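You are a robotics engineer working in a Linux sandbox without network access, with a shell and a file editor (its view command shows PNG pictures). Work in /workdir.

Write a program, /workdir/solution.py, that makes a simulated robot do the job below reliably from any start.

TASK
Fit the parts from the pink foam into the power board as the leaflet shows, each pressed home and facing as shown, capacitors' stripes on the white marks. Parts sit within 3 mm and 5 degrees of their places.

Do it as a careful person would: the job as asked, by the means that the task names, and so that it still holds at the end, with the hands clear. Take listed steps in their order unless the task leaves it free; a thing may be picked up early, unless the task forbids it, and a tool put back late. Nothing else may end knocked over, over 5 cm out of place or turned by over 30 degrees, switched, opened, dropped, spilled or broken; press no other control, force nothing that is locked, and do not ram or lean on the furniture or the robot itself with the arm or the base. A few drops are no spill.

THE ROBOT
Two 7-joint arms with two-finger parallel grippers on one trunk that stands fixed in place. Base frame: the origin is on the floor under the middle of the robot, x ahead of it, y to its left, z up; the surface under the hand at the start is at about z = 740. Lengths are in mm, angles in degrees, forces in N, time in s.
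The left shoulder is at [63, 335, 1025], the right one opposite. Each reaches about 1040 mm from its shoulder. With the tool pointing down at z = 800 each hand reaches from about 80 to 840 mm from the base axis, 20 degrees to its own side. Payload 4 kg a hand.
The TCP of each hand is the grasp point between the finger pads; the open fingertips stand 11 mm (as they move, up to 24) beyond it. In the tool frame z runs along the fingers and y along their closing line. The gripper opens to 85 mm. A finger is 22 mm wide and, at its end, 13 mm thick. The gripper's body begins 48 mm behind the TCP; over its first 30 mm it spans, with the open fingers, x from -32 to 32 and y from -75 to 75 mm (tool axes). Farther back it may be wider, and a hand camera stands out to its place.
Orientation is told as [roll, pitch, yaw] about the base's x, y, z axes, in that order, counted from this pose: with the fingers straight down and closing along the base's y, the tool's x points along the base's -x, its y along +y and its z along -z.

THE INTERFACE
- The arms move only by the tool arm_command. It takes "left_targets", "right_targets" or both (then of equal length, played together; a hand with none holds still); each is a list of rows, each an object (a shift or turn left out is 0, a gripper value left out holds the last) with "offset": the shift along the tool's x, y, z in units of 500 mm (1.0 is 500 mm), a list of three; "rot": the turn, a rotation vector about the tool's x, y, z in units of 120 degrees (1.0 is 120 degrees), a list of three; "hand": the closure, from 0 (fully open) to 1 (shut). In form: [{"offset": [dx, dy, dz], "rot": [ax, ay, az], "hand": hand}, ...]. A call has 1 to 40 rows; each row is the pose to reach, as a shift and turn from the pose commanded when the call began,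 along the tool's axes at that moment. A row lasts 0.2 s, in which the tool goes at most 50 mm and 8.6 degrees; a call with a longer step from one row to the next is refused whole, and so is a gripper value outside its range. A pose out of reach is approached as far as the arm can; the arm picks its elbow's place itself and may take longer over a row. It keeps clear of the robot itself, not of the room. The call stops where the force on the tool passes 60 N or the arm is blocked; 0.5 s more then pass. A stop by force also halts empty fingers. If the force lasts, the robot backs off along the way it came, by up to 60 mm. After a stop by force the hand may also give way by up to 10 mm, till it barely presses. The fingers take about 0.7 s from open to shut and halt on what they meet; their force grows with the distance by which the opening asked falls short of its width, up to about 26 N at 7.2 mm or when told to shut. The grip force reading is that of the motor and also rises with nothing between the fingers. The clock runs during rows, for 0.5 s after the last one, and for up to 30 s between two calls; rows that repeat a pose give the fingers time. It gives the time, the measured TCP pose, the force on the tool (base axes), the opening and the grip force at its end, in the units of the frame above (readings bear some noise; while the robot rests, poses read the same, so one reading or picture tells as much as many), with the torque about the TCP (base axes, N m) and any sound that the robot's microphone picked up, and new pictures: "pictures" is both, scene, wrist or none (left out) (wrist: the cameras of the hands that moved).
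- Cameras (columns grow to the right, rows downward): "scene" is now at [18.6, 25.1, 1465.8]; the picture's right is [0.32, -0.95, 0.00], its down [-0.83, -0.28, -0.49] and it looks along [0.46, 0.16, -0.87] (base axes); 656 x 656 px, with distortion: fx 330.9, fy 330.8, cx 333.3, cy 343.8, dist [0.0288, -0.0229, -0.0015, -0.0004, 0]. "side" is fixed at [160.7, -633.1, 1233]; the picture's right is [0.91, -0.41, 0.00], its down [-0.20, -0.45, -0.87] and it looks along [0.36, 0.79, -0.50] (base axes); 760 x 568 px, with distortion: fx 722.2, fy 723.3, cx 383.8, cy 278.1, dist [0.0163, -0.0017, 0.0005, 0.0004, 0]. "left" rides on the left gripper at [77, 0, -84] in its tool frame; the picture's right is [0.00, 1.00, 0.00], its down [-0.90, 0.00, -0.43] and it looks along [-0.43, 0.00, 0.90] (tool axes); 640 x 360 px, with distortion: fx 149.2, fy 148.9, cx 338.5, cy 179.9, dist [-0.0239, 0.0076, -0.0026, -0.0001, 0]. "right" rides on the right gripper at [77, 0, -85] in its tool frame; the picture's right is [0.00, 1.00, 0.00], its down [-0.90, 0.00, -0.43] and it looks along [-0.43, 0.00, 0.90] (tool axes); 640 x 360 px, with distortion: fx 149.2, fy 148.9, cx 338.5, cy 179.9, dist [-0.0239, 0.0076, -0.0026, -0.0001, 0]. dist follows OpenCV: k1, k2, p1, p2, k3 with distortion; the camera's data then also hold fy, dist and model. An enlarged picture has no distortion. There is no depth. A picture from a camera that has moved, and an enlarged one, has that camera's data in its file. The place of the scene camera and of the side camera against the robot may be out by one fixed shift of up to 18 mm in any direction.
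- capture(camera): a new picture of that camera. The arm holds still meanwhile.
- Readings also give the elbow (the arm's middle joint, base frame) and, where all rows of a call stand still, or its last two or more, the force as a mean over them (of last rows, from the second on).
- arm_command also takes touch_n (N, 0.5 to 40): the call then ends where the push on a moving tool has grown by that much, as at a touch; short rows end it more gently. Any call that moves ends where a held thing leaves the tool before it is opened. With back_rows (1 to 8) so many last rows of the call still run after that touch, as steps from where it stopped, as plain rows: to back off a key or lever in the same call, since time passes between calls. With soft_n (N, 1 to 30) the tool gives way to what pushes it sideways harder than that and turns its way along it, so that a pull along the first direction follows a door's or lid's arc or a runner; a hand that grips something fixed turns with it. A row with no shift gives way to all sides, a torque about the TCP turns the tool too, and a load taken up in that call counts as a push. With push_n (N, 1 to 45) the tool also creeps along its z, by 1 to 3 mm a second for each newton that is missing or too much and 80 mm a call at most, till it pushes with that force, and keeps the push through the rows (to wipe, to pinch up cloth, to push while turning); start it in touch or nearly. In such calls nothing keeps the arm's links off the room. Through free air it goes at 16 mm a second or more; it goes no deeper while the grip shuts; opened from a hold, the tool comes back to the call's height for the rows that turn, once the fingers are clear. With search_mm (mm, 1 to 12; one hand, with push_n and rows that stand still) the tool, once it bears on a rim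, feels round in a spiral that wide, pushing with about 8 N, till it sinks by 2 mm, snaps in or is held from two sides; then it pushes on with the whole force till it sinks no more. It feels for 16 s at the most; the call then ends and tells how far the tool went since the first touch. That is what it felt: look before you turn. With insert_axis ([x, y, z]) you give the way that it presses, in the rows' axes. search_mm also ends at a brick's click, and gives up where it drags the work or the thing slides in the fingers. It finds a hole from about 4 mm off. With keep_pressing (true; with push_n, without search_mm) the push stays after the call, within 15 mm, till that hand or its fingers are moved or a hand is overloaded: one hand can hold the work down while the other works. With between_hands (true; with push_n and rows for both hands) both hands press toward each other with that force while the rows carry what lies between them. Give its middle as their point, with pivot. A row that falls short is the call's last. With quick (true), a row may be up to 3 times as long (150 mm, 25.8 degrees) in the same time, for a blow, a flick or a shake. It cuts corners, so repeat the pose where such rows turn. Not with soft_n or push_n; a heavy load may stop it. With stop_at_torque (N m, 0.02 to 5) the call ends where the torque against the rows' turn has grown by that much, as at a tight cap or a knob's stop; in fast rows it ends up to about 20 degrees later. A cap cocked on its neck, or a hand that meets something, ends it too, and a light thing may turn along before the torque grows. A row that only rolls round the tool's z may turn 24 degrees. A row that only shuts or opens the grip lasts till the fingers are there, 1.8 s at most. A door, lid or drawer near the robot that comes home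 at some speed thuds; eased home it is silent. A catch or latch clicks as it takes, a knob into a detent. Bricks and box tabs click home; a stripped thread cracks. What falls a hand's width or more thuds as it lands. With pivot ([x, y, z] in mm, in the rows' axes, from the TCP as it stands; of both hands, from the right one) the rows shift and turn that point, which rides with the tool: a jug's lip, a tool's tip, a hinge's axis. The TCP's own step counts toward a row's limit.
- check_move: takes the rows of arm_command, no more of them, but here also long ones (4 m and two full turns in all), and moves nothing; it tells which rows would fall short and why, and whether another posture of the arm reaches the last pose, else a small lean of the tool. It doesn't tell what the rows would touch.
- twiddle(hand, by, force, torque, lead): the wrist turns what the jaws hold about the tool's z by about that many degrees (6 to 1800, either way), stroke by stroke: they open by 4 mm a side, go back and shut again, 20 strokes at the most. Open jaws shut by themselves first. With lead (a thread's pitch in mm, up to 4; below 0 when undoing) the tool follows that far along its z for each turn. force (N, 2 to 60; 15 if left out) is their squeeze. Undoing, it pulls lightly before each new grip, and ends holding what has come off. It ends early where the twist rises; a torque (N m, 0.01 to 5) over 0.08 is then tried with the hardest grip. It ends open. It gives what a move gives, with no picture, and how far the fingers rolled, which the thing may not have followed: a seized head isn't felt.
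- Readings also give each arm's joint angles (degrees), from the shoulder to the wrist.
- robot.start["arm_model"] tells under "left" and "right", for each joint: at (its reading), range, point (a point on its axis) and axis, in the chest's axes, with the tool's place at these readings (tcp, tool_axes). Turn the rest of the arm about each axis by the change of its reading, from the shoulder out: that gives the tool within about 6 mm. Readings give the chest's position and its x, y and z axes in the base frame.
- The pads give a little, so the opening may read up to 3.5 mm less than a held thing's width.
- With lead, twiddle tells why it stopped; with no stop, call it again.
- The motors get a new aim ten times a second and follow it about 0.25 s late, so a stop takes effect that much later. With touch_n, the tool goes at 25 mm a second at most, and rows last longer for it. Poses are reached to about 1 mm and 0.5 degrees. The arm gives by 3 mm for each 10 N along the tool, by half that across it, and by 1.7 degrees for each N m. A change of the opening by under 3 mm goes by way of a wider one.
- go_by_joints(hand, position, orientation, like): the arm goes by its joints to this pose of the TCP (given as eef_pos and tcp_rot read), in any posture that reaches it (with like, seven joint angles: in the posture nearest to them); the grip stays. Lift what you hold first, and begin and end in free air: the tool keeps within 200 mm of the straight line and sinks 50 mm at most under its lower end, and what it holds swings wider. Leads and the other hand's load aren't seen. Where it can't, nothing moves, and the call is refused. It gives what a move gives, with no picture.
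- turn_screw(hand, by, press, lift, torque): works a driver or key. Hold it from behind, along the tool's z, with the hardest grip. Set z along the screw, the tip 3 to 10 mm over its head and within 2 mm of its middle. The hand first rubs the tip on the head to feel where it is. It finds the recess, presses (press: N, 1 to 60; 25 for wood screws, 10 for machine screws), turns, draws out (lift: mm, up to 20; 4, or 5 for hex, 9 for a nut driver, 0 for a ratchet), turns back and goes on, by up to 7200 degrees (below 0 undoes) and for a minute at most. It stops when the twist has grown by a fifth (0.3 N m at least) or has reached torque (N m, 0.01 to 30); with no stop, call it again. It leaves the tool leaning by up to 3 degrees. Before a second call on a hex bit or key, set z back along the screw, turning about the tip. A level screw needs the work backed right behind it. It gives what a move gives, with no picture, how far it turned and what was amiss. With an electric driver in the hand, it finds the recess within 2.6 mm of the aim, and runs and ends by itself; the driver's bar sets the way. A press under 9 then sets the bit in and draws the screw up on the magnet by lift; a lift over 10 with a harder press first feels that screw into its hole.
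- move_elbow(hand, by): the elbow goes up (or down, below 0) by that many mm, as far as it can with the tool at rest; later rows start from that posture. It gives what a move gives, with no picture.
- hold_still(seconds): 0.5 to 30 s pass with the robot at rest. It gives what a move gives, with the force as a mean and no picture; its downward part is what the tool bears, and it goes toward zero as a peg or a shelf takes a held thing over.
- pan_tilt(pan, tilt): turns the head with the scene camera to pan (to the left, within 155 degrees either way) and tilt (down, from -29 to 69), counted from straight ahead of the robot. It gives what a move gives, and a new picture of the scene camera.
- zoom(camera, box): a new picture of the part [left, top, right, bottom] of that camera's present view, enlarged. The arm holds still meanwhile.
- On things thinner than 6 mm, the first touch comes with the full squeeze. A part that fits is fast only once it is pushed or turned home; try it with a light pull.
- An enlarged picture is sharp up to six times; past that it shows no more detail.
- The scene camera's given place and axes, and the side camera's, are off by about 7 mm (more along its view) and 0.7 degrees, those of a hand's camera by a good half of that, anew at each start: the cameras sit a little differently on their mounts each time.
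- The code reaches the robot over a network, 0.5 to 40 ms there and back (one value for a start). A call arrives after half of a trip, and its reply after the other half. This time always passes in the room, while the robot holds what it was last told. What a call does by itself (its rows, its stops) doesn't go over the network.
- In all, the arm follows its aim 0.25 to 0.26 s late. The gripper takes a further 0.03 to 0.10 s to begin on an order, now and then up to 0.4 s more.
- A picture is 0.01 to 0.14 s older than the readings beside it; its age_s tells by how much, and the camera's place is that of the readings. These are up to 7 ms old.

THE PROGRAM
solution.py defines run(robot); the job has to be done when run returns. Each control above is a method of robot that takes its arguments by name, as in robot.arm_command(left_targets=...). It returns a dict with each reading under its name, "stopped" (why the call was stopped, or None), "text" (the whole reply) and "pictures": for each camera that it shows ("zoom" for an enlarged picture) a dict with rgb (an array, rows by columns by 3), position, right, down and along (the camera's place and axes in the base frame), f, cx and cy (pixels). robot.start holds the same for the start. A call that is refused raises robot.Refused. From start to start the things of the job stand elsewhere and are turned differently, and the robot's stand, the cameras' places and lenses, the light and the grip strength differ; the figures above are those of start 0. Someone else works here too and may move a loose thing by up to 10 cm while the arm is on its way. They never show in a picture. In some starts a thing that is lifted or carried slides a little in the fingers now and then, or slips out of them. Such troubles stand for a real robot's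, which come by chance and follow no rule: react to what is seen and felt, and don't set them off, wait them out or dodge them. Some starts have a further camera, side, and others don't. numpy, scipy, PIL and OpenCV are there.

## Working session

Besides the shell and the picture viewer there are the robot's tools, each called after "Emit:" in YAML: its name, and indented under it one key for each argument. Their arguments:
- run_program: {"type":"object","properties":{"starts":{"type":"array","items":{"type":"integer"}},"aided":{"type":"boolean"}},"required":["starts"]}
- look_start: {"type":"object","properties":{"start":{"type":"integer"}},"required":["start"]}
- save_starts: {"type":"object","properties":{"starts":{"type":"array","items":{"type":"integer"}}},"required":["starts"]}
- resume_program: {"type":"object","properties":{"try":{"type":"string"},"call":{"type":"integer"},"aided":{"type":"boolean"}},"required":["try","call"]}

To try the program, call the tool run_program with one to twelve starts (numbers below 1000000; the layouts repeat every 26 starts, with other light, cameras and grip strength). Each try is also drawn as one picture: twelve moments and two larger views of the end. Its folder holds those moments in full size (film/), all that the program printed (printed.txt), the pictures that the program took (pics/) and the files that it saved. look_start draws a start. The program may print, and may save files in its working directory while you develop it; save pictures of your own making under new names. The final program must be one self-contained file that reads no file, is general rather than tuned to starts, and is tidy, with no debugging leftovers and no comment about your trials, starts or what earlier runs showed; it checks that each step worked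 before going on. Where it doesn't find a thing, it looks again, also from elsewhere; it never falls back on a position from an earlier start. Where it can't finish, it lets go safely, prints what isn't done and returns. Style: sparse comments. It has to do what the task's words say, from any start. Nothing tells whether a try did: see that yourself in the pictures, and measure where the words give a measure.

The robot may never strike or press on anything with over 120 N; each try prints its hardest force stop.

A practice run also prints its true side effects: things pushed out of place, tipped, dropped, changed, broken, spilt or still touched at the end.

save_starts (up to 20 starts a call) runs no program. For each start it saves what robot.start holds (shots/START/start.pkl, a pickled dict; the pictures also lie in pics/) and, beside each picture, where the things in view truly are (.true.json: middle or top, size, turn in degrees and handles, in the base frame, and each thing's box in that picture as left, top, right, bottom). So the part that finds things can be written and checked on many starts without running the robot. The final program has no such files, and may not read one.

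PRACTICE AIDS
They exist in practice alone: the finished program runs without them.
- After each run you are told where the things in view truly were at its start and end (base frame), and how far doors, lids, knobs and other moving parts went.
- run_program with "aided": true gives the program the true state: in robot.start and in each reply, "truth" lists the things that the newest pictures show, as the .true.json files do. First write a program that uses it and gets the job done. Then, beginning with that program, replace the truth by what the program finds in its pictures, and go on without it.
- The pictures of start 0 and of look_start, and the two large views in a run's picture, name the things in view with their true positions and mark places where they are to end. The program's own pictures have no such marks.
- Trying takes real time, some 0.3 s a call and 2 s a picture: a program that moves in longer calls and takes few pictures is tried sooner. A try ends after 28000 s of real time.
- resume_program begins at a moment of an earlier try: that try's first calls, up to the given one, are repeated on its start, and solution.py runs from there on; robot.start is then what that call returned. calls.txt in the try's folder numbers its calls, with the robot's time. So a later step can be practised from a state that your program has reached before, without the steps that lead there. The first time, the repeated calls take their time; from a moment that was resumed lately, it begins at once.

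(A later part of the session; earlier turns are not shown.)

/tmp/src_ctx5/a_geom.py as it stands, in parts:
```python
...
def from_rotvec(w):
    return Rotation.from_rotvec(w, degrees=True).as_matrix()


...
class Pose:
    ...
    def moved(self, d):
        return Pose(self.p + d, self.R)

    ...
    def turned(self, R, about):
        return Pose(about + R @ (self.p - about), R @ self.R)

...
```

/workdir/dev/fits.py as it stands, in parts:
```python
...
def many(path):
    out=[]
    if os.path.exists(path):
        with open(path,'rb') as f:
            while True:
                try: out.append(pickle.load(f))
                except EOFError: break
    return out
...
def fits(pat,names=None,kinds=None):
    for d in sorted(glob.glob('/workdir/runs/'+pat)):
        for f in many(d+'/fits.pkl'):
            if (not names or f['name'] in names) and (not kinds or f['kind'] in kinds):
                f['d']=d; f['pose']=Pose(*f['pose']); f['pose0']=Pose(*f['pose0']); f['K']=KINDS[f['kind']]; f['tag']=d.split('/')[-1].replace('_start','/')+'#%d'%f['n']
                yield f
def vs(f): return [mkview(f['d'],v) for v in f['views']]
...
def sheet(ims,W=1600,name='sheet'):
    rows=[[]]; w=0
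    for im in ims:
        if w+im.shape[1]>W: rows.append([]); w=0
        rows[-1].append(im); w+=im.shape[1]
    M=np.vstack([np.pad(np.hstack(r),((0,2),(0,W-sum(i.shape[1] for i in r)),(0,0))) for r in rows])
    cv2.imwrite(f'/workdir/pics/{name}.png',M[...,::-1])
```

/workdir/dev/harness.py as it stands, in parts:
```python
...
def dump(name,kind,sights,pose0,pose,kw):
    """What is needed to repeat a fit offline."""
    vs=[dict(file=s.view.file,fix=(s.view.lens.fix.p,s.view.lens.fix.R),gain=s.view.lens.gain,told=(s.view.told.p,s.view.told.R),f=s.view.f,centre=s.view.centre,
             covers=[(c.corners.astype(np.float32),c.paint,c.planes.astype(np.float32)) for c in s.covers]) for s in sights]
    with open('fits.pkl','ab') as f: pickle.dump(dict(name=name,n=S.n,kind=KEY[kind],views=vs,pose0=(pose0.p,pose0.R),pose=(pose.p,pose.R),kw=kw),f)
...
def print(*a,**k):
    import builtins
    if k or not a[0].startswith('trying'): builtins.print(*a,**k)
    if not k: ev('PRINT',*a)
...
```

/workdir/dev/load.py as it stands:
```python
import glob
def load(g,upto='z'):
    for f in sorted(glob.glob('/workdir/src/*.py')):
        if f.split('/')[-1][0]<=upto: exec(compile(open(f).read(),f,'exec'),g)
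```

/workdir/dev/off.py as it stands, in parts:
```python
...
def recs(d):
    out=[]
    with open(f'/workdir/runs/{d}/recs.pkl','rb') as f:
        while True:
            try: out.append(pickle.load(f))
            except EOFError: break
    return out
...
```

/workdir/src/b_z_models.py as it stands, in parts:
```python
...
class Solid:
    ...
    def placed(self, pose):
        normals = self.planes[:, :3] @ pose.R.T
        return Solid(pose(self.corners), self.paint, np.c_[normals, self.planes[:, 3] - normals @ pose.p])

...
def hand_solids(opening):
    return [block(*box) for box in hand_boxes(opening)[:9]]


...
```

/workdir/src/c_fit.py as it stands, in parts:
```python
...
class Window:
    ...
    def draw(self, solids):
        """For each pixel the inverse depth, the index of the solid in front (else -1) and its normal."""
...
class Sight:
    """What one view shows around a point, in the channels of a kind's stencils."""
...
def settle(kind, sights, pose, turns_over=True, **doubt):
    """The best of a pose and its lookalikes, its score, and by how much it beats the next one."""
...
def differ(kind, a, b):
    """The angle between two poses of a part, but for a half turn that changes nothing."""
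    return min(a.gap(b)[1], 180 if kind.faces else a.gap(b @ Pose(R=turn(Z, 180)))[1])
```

View /workdir/pics/sheet.png

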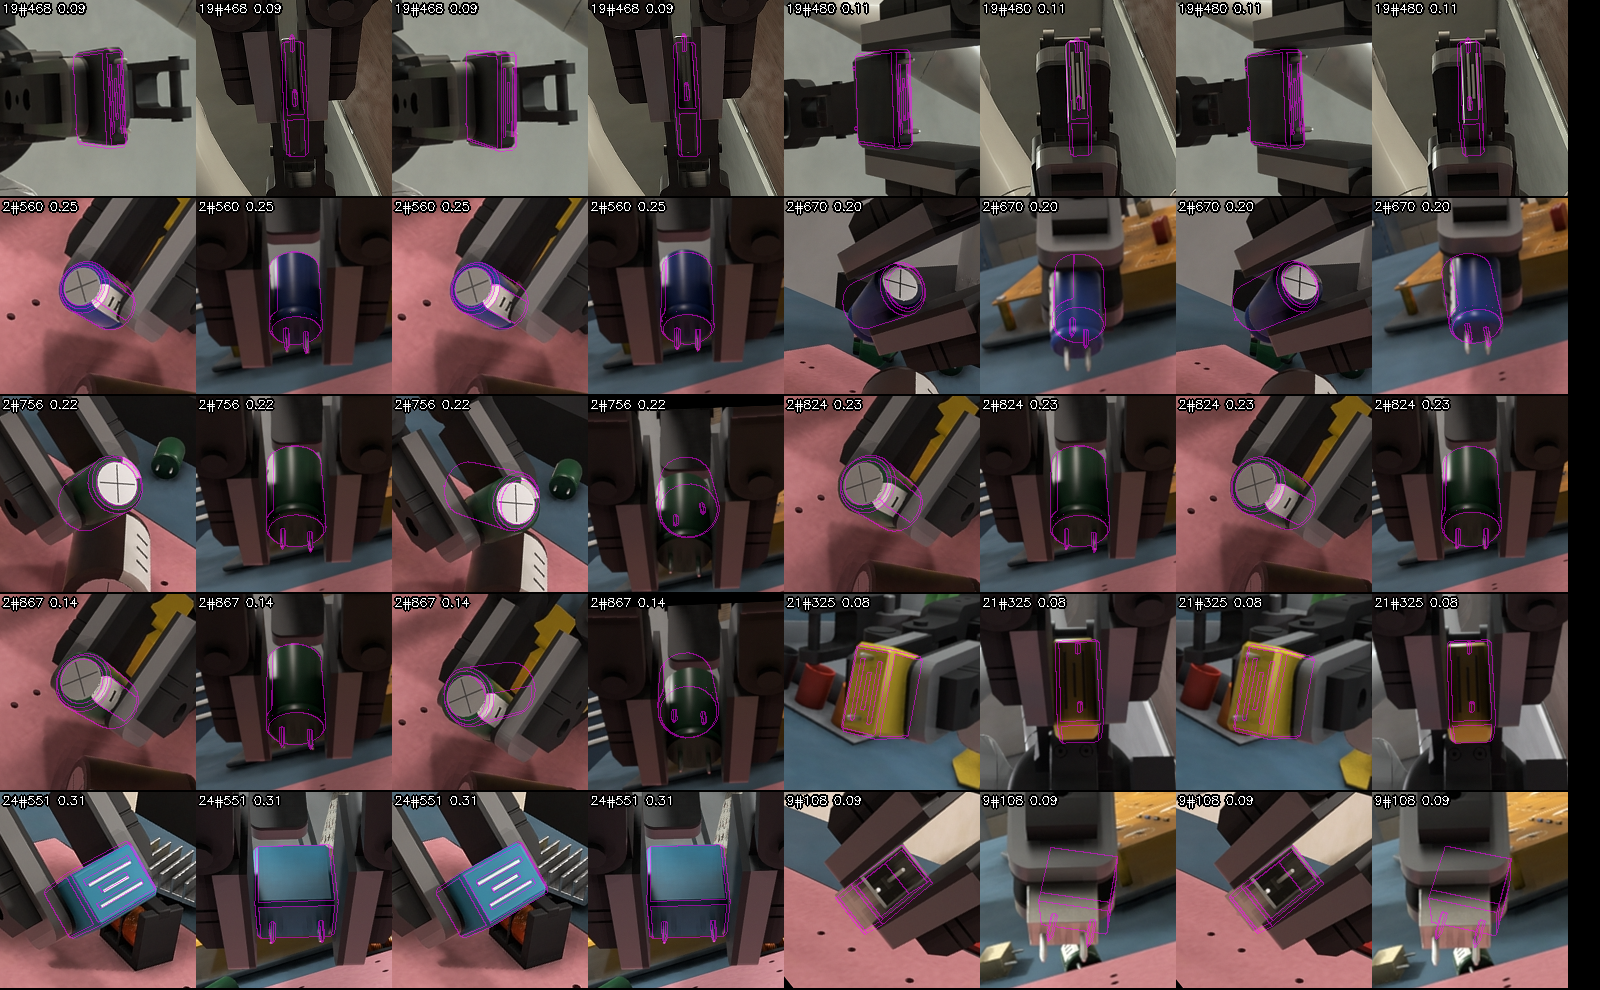

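```bash
cd /workdir/dev; cat /tmp/t10.txt | cut -c1-200; cat > t41.py <<'E'
from fits import *
ims=[]
for f in fits('016_*',('measure','inspect')):
    if f['tag'][4:] in sys.argv[1:]:
        V=vs(f); kind=f['K']
        for v in V[:2]:
            s=Sight(v,kind,f['pose0'](kind.middle)); n=s.window.size; c=np.s_[n//5:-n//5,n//5:-n//5]
            near,owner,normal=s.window.draw([x.placed(f['pose0']) for x in kind.solids]); front,cover,_=s.window.draw(s.covers)
            hid=np.dstack([(front>near)&(owner>=0),owner>=0,(cover>=0)]).astype(np.uint8)*200
            row=[s.rgb,hid]+[np.repeat(((m+1)*127).astype(np.uint8)[...,None],3,2) for m in s.maps]
            row+=[row[0]*0]*(8-len(row))
            ims.append(np.hstack([cv2.resize(r[c],(190,190),interpolation=cv2.INTER_LINEAR) for r in row[:8]]))
        print(f['tag'],kind.paints,s.window.step)
sheet(ims,1520)
E
grep -h "inspect BD\|inspect CX" ../runs/016_start19/events.txt ../runs/016_start21/events.txt | cut -c1-130; python3 t41.py 2#867 19#452 9#108
```

```text
#255  fit inspect CX score 0.22 margin 0.03 mid [383.4 -78.2 746.2] z [-9.9 -1.5 -0.4] d [ 0.  -0.  -0.1] [ -0.5  -2.7 179.1] cpu 
#255  fit inspect CX score 0.14 margin 0.06 mid [383.3 -78.3 745.9] z [-9.9 -1.5 -0.3] d [-0.  -0.3  0.1] [ -0.1   0.3 178.8] cpu 
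#255  fit inspect CX score 0.10 margin 0.07 mid [383.3 -78.2 745.9] z [-9.9 -1.6 -0.3] d [-0.2 -0.2  0. ] [   0.1   -1.  -179.7] c
#255  fit inspect CX score 0.12 margin 0.05 mid [383.6 -78.4 746.4] z [-9.9 -1.5 -0.3] d [ 0.4  0.9 -0.2] [  1.    2.5 179.3] cpu 
#255  fit inspect CX score 0.15 margin 0.05 mid [383.3 -78.1 746.1] z [-9.9 -1.5 -0.4] d [-0.  -0.2 -0. ] [  -1.1   -2.4 -179.7] c
#255  fit inspect CX score 0.10 margin 0.07 mid [383.9 -78.2 746.6] z [-9.9 -1.5 -0.4] d [ 0.1  0.4 -0.6] [  -0.2   -1.4 -178.5] c
#255  fit inspect CX score 0.13 margin 0.03 mid [383.3 -78.3 746. ] z [-9.9 -1.5 -0.2] d [ 0.3 -0.   0. ] [  -0.5    0.3 -178.8] c
#287  fit inspect CX score 0.26 margin 0.05 mid [657.7  11.5 745.7] z [ 6.   8.  -0.4] d [ 0.  -0.1  0.1] [  0.3  -0.2 179.9] cpu 
#317  fit inspect CX score 0.34 margin 0.03 mid [484.6 -85.2 758.9] z [ 6.1  7.9 -0.6] d [-0.1  0.1  0. ] [ -0.3   1.7 179.5] cpu 
#347  fit inspect CX score 0.36 margin 0.07 mid [486.5 -82.4 758.8] z [ 1.   9.9 -0.5] d [ 0.3 -0.1  0.1] [  2.    2.2 179.9] cpu 
#401  fit inspect CX score 0.35 margin 0.07 mid [485.6  -5.2 758.9] z [ 1.1  9.9 -0.2] d [ 0.1 -0.1 -0.1] [  1.   -2.  179.9] cpu 
#452  fit inspect BD score 0.42 margin 0.01 mid [542.4 -44.9 763.4] z [ -0.    0.1 -10. ] d [-0.  -0.   0.1] [  -1.1    0.2 -179.9
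#508  fit inspect BD score 0.52 margin 0.01 mid [481.8 -80.9 755.5] z [ 9.9  1.6 -0. ] d [0.  0.1 0. ] [ -0.3   1.4 178.4] cpu 0.7
#518  fit inspect BD score 0.52 margin 0.04 mid [481.6 -81.  756.9] z [ 9.8  1.7 -0.5] d [ 0.1 -0.1 -0. ] [   0.4   -2.5 -179.3] c
#577  fit inspect BD score 0.55 margin 0.06 mid [474.2 -78.9 755.9] z [ 9.6  2.8 -0. ] d [-0. -0.  0.] [   0.8    0.4 -179.9] cpu 
#250  fit inspect CX score 0.33 margin 0.06 mid [536.8 -27.8 745.3] z [ 5.2  8.6 -0.6] d [0.2 0.1 0.1] [  0.7   2.9 179. ] cpu 0.3
#306  fit inspect CX score 0.18 margin 0.02 mid [384.6 370.1 778.6] z [  0.2   0.4 -10. ] d [ 1.3 -0.1 -1.9] [ -2.6 -89.    0.9] c
#306  fit inspect CX score 0.11 margin 0.02 mid [384.1 369.7 779. ] z [ 0.5  0.2 10. ] d [ 0.4  0.2 -0.1] [   4.2   -0.2 -179.6] c
#306  fit inspect CX score 0.06 margin 0.01 mid [384.  370.2 779. ] z [ 0.3 -0.5 10. ] d [ 0.   0.1 -0.2] [  1.2  -2.7 179.2] cpu 
#306  fit inspect CX score 0.11 margin 0.00 mid [384.  369.9 779. ] z [ 0.4 -0.  10. ] d [ 0.3 -0.1  0. ] [ -4.6   0.8 179. ] cpu 
#306  fit inspect CX score 0.14 margin 0.00 mid [384.  369.7 779. ] z [ -0.5  -0.1 -10. ] d [ 0.1  0.1 -0.1] [-179.3   -0.8   -1.6
#306  fit inspect CX score 0.11 margin 0.03 mid [384.1 369.6 778.9] z [1.  0.2 9.9] d [ 0.3  0.1 -0.2] [ -3.4   1.9 179.4] cpu 0.5
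#306  fit inspect CX score 0.09 margin 0.02 mid [384.2 370.  778.7] z [ 0.3 -0.3 10. ] d [-0.1  0.4 -0.4] [  -2.2    3.9 -178.9] c
#343  fit inspect CX score 0.31 margin 0.05 mid [ 516.2 -114.8  745.8] z [ 3.3 -9.4 -0.7] d [ 0.1 -0.5  0.1] [  -0.8    1.2 -179.8
#394  fit inspect CX score 0.11 margin 0.03 mid [ 331.4 -138.3  764.2] z [ 2.6 -9.7 -0.2] d [ 0.6 -0.3  0.1] [179.5  -0.1   1.9] c
#394  fit inspect CX score 0.06 margin 0.05 mid [ 331.6 -138.2  764.5] z [ 2.7 -9.6 -0.1] d [ 0.4 -0.2 -0.2] [  -0.2    2.1 -179.4
#394  fit inspect CX score -0.14 margin 0.01 mid [ 336.6 -130.7  762.9] z [-0.8  9.8 -1.6] d [-0.6 -0.6  2.2] [177.5   1.4  13.1] 
#394  fit inspect CX score -0.09 margin 0.04 mid [ 330.1 -135.9  765.2] z [-2.3  9.3  2.9] d [-2.4 -0.2 -0.8] [ -37.5  -24.7 -164.
#394  fit inspect CX score 0.05 margin 0.06 mid [ 330.7 -138.4  764.6] z [ 2.7 -9.6 -0.2] d [2.7 3.5 1.6] [  12.5   -5.  -174. ] c
#394  fit inspect CX score 0.11 margin 0.03 mid [ 331.7 -138.3  764.1] z [ 2.8 -9.6 -0.4] d [ 0.1 -0.  -0.1] [178.2   0.1   0.3] c
#394  fit inspect CX score 0.10 margin 0.06 mid [ 331.5 -138.3  764.1] z [ 2.6 -9.6 -0.4] d [-0.   0.2  0.4] [  2.    1.4 179.4] c
#444  fit inspect CX score 0.25 margin 0.07 mid [ 332.  -137.5  764.5] z [ 2.8 -9.6 -0.5] d [0.  0.1 0.1] [ -0.2   1.1 178.8] cpu 
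#468  fit inspect CX score 0.24 margin 0.08 mid [ 330.  -131.7  764.2] z [ 2.8 -9.6 -0.5] d [ 0.  -0.2 -0. ] [  1.3  -1.8 179.1] c
#468  fit inspect CX score 0.21 margin 0.08 mid [ 330.1 -131.7  764.4] z [ 2.9 -9.6 -0.3] d [-0.   0.1  0. ] [  2.4   1.6 179.6] c
#468  fit inspect CX score 0.23 margin 0.07 mid [ 330.  -131.6  764.1] z [ 2.8 -9.6 -0.4] d [ 0.4 -0.2 -0.2] [  1.4  -1.9 178.9] c
#468  fit inspect CX score 0.18 margin 0.06 mid [ 329.9 -131.8  764.3] z [ 2.8 -9.6 -0.3] d [ 0.3 -0.   0.1] [  3.   -1.  179.3] c
#468  fit inspect CX score 0.18 margin 0.07 mid [ 330.  -131.7  764.5] z [ 2.8 -9.6 -0.2] d [ 0.1 -0.1  0.1] [   1.1    1.4 -179.1
#468  fit inspect CX score 0.19 margin 0.06 mid [ 329.9 -131.8  764.7] z [ 2.9 -9.6 -0.2] d [-0.2  0.1  0. ] [   0.4   -0.3 -179.9
#468  fit inspect CX score 0.18 margin 0.06 mid [ 330.  -131.7  764.1] z [ 2.9 -9.6 -0.4] d [0.4 0.  0.1] [  -1.7    0.3 -180. ] c
#495  fit inspect CX score 0.26 margin 0.06 mid [ 329.7 -132.7  764.4] z [ 2.7 -9.6 -0.3] d [ 0.   0.4 -0.2] [ -0.6   2.5 179.3] c
#555  fit inspect CX score 0.21 margin 0.08 mid [ 328.9 -132.1  763.7] z [ 2.6 -9.6 -0.5] d [-0.2  0.1 -0.2] [   0.2   -0.7 -179.3
#555  fit inspect CX score 0.18 margin 0.07 mid [ 329.2 -132.3  764.1] z [ 2.8 -9.6 -0.4] d [0.2 0.1 0.1] [  1.6   0.8 179.5] cpu 
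#555  fit inspect CX score 0.18 margin 0.09 mid [ 329.1 -132.3  763.9] z [ 2.8 -9.6 -0.4] d [-0.1  0.   0.1] [   1.3   -1.2 -179.7
#555  fit inspect CX score 0.15 margin 0.05 mid [ 329.  -132.2  763.9] z [ 2.6 -9.6 -0.5] d [ 0.6 -0.2 -0. ] [  -3.5    1.4 -179.5
#555  fit inspect CX score 0.16 margin 0.07 mid [ 328.9 -132.3  764.1] z [ 2.5 -9.7 -0.4] d [-0.2 -0.2 -0. ] [  -0.3    1.6 -179.1
#555  fit inspect CX score 0.15 margin 0.08 mid [ 329.2 -132.2  763.9] z [ 2.7 -9.6 -0.4] d [-0.1 -0.   0.4] [   2.     0.4 -179.3
#555  fit inspect CX score 0.15 margin 0.07 mid [ 329.  -132.1  763.8] z [ 2.7 -9.6 -0.5] d [ 0.5 -0.1 -0.2] [  3.6  -0.5 179.6] c
#576  fit inspect CX score 0.26 margin 0.07 mid [ 329.3 -132.3  764.3] z [ 2.5 -9.7 -0.3] d [-0.  -0.  -0.1] [ -1.2  -0.2 179.7] c
#597  fit inspect CX score 0.23 margin 0.07 mid [ 330.1 -132.9  764. ] z [ 2.4 -9.7 -0.4] d [ 0.1 -0.3 -0.1] [  -0.6    1.5 -179.9
#597  fit inspect CX score 0.18 margin 0.10 mid [ 330. -133.  764.] z [ 2.4 -9.7 -0.3] d [-0.1  0.5 -0. ] [ -0.3   3.3 179.8] cpu 
#597  fit inspect CX score 0.18 margin 0.06 mid [ 330.1 -132.9  764. ] z [ 2.5 -9.7 -0.4] d [ 0.1  0.1 -0. ] [  0.1   1.  179.8] c
#597  fit inspect CX score 0.15 margin 0.09 mid [ 330.1 -133.   764.1] z [ 2.5 -9.7 -0.2] d [-0.  -0.1  0.1] [   1.     0.7 -179.8
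#597  fit inspect CX score 0.17 margin 0.05 mid [ 330.3 -133.1  764.1] z [ 2.6 -9.7 -0.2] d [0.5 0.1 0.1] [  2.    0.2 179.3] cpu 
#597  fit inspect CX score 0.19 margin 0.09 mid [ 330.1 -132.8  764. ] z [ 2.4 -9.7 -0.4] d [-0.1 -0.1 -0.2] [   0.4    0.7 -180. 
#597  fit inspect CX score 0.17 margin 0.09 mid [ 330.1 -132.8  763.9] z [ 2.5 -9.7 -0.3] d [-0.2 -0.1  0. ] [ -0.9  -0.6 179.8] c
016/19#452 ['black', 'white', 'metal'] 0.41286739831239105
016/2#867 ['green', 'metal', 'white'] 0.42044621971408785
016/9#108 ['white', 'metal'] 0.3348661168415752
```

View /workdir/pics/sheet.png

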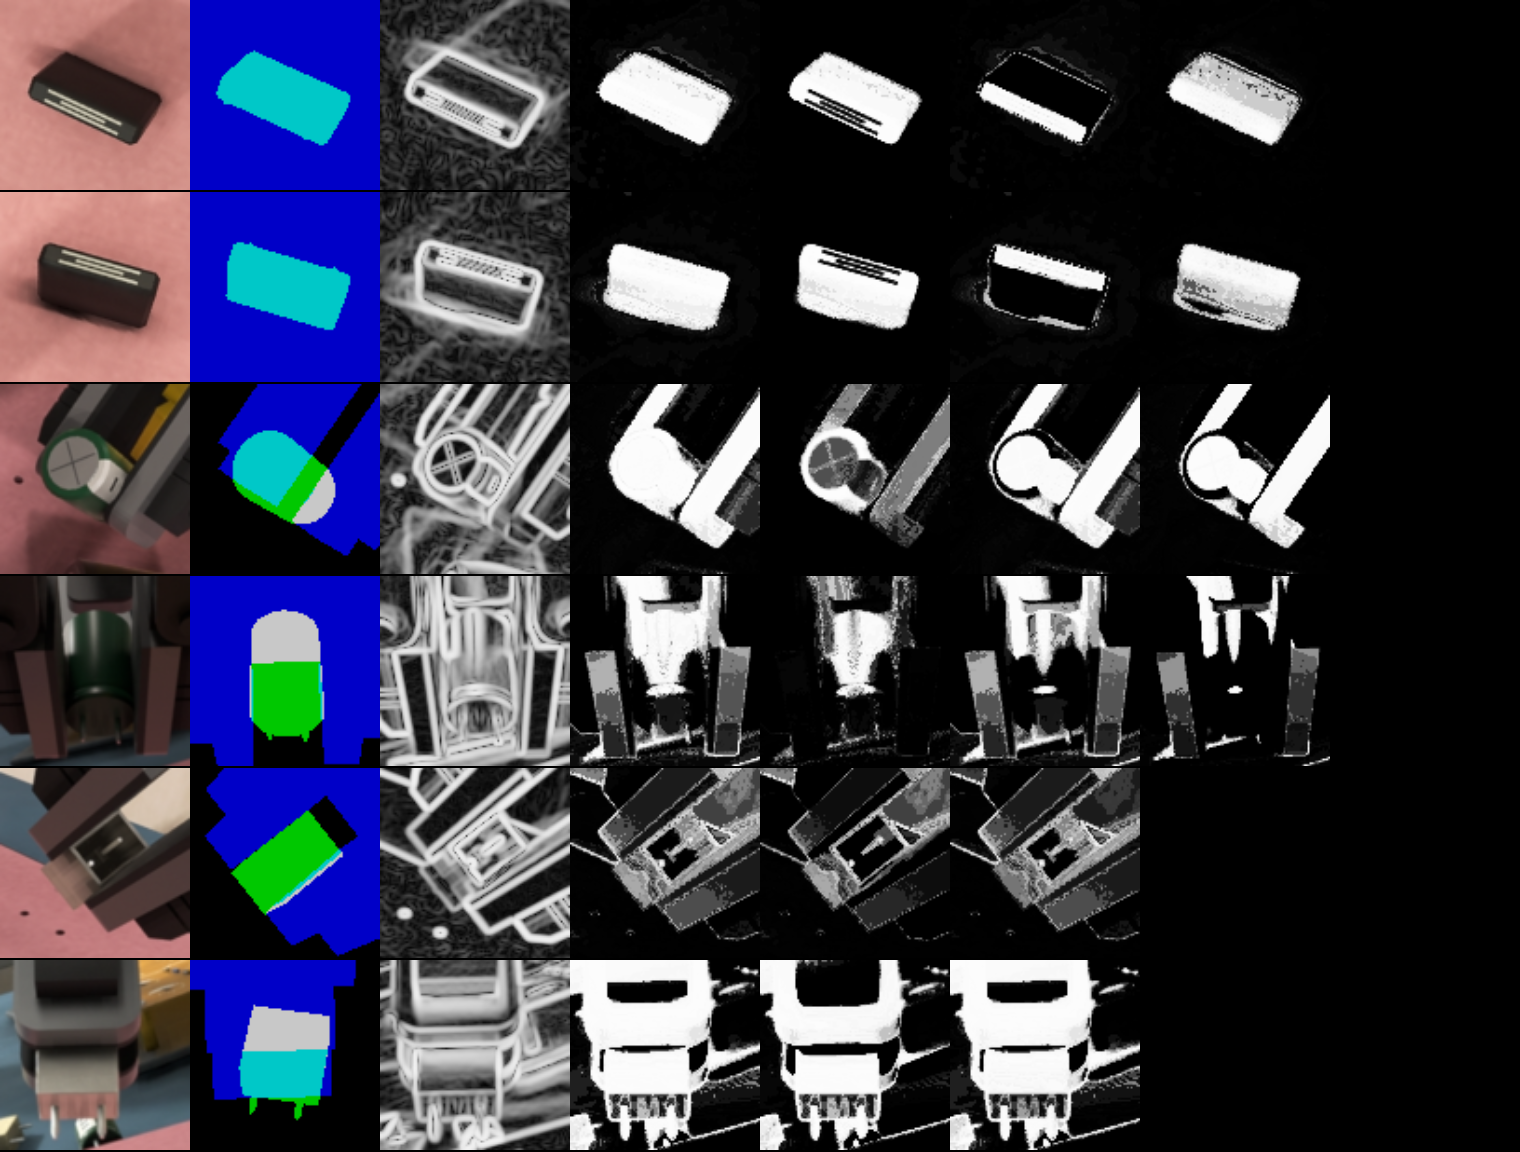

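```bash
cd /workdir; cat /tmp/t10.txt | cut -c1-150; cat dev/t10.py | head -30; cat > dev/t42.py <<'E'
# in-hand fits from perturbed guesses: how far do the results scatter?
from fits import *
import collections
rng=np.random.default_rng(5); res=[]; t0=time.process_time()
half=int(sys.argv[2]) if len(sys.argv)>2 else None
ST={}
def state(d,n):
    if d not in ST:
        ST[d]={}; last=None
        for r in many(d+'/recs.pkl'):
            if r.get('left_eef_pos') is not None: last={k:r[k] for k in r if k.endswith(('eef_pos','tcp_rot','width'))}
            ST[d][r['n']]=last
    return ST[d][n]
def rpose(r,s): return Pose(r[s+'_eef_pos'],Rotation.from_euler('xyz',r[s+'_tcp_rot'],degrees=True).as_matrix()@TOOL_DOWN)
def hviews(f):
    V=vs(f); r=state(f['d'],f['n'])
    for v in V: v.covers=[s.placed(rpose(r,h)) for h in('left','right') for s in hand_solids(r[h+'_width'])]
    return V
def pins(kind,p): return p(np.c_[kind.pins,-4*np.ones(len(kind.pins))])
def dev(kind,a,b):
    A,B=pins(kind,a),pins(kind,b)
    return min(np.linalg.norm(A-B,axis=1).max(),99 if kind.faces else np.linalg.norm(A-B[::-1],axis=1).max())
if __name__=='__main__':
  for i,f in enumerate(fits('016_*',('measure',))):
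    if half is not None and i%2!=half: continue
    if f['tag'][4:] in('19#468','19#480','21#325'): continue
    kind=f['K']; V=hviews(f); S=[Sight(v,kind,f['pose0'](kind.middle)) for v in V]; kw=dict(f['kw']); ax=kw['axes']; out=[]
    for k in range(3):
        x=np.array(kw['spread'])*rng.normal(size=6).clip(-1.5,1.5)*0.8*(k>0); c=f['pose0'](kind.middle)
        p0=f['pose0'].turned(from_rotvec(ax@x[3:]),c).moved(ax@x[:3])
        out.append(settle(kind,S,p0,**kw,**({'trust':0.02} if 'trust' in settle.__code__.co_varnames else {})))
    sc=max(dev(kind,a[0],b[0]) for a in out for b in out); an=max(differ(kind,a[0],b[0]) for a in out for b in out)
    res.append(dict(tag=f['tag'],kind=f['kind'],scatter=sc,ang=an,prior=dev(kind,out[0][0],f['pose0']),poses=[(o[0].p,o[0].R) for o in out],scores=[o[1] for o in out],margin=out[0][2]))
  pickle.dump(res,open(sys.argv[1]+(str(half) if half is not None else ''),'wb')); print('cpu %.0f'%(time.process_time()-t0))
E
cat > dev/r42 <<'E'
#!/bin/bash
cd /workdir/dev; export OMP_NUM_THREADS=1
python3 t42.py /tmp/m_$1 0 & python3 t42.py /tmp/m_$1 1; wait
python3 - $1 <<'F'
import pickle,sys,numpy as np
R=sum((pickle.load(open('/tmp/m_%s%d'%(sys.argv[1],h),'rb')) for h in(0,1)),[])
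np.set_printoptions(precision=1,suppress=True)
for k in sorted({r['kind'] for r in R}):
    g=lambda n:np.array([r[n] for r in R if r['kind']==k])
    print(k,len(g('ang')),'scatter',np.percentile(g('scatter'),[50,80,100]),'ang',np.percentile(g('ang'),[50,80,100]),'prior',np.percentile(g('prior'),[50,80,100]),'score',100*np.percentile(g('scores'),[0,10,50]))
print('bad',[r['tag'][4:] for r in R if r['scatter']>1.5])
F
E
chmod +x dev/r42; dev/r42 base
```

```text
from data2 import *
for s in map(int,sys.argv[1:]):
    t0=time.time(); b,V,T=bench(s); t1=time.time()
    tb=[t for t in T if 'board' in t['name']][0]
    sv=Survey(b,V); sv.find_parts(); sv.map_obstacles(); t2=t3=time.time()
    print(s,'foam',b.foam.p,'%.1f'%heading(b.foam.R[:,0]),b.foam_size,'board',b.board.p-tb['centre'],'%.1f'%wrap(heading(b.board.R[:,0])-tb['yaw']),b.bs,'t %.1f %.1f %.1f'%(t1-t0,t2-t1,t3-t2))
    out=[]
    for p in b.loose:
        c=p.pose(p.kind.middle-[0,0,3]); tt=[t for t in T if key(t)==KEY[p.kind]]
        e=min([np.linalg.norm(c-t['centre']) for t in tt],default=-1)
        out.append('%s %.2f%s'%(KEY[p.kind],p.score,' e%.0f'%e if e>12 else ''))
    print('  ',len(b.loose),', '.join(out))
    print('   rect',b.rect.p-b.board.p,'%.1f'%((heading(b.rect.R[:,0])-heading(b.board.R[:,0])+45)%90-45))
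    g=Grid(b.foam.p+[0,60,0],(300,480),1.0); im=mosaic(V,g,748)
    for p in b.loose:
        cv2.polylines(im,[cv2.convexHull(((p.hull.corners[:,:2]-g.low)/g.step).astype(np.int32))],True,(255,0,255),1)
    im=up(im)
    for p in b.loose:
        c=(p.middle[:2]-g.low)/g.step; cv2.putText(im,KEY[p.kind],(int(g.shape[0]-c[1])+12,int(g.shape[1]-c[0])-8),0,.45,(255,255,255),1)
    h=up(np.clip((b.relief()-b.table)*1.5,0,255).astype(np.uint8))
    mont(f's{s}',[im,h],2)
    pickle.dump(dict(foam=(b.foam.p,b.foam.R),size=b.foam_size,board=(b.board.p,b.board.R),tall=b.tall,bare=b.bare,parts=[(KEY[p.kind],p.pose.p,p.pose.R) for p in b.loose]),open(f'/tmp/bench{s}.pkl','wb'))
cpu 47
cpu 52
AC 25 scatter [1.6 6.3 8.2] ang [ 2.4  7.2 17.2] prior [1.1 2.9 7.5] score [ 8.7 18.3 32.9]
BD 4 scatter [0.4 0.7 0.8] ang [1.1 1.6 1.8] prior [0.8 1.1 1.2] score [22.9 24.2 37.6]
C2 12 scatter [ 1.3  8.5 16.9] ang [  3.5 116.1 164.1] prior [ 2.3 12.5 20.4] score [17.8 20.3 24.2]
C3 19 scatter [ 0.7  2.7 11.2] ang [  6.9  31.4 164.3] prior [ 1.4  3.7 12.6] score [19.5 24.8 30. ]
C4 20 scatter [0.4 0.5 0.8] ang [1.2 1.4 2.3] prior [1.1 2.  3.2] score [30.7 32.3 38.6]
CX 38 scatter [ 0.6  5.3 10.8] ang [ 1.4  2.9 26.6] prior [1.1 1.9 7.5] score [ 8.7 18.8 25.5]
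DC 21 scatter [0.4 0.6 1.4] ang [1.4 1.8 2.2] prior [0.8 1.1 2.2] score [25.2 36.1 43.3]
RY 7 scatter [0.6 0.6 1. ] ang [1.1 1.4 1.4] prior [0.9 1.4 1.8] score [23.3 25.8 32.4]
bad ['10#82', '10#421', '16#81', '16#767', '19#122', '19#991', '2#104', '2#361', '2#573', '20#248', '21#78', '24#871', '9#108', '16#92', '16#460', '16#733', '19#109', '19#269', '19#362', '19#418', '19#703', '19#894', '2#116', '2#608', '2#702', '2#756', '2#867', '21#88', '24#85', '24#260', '24#458', '24#629', '24#679', '24#836', '9#95']
```

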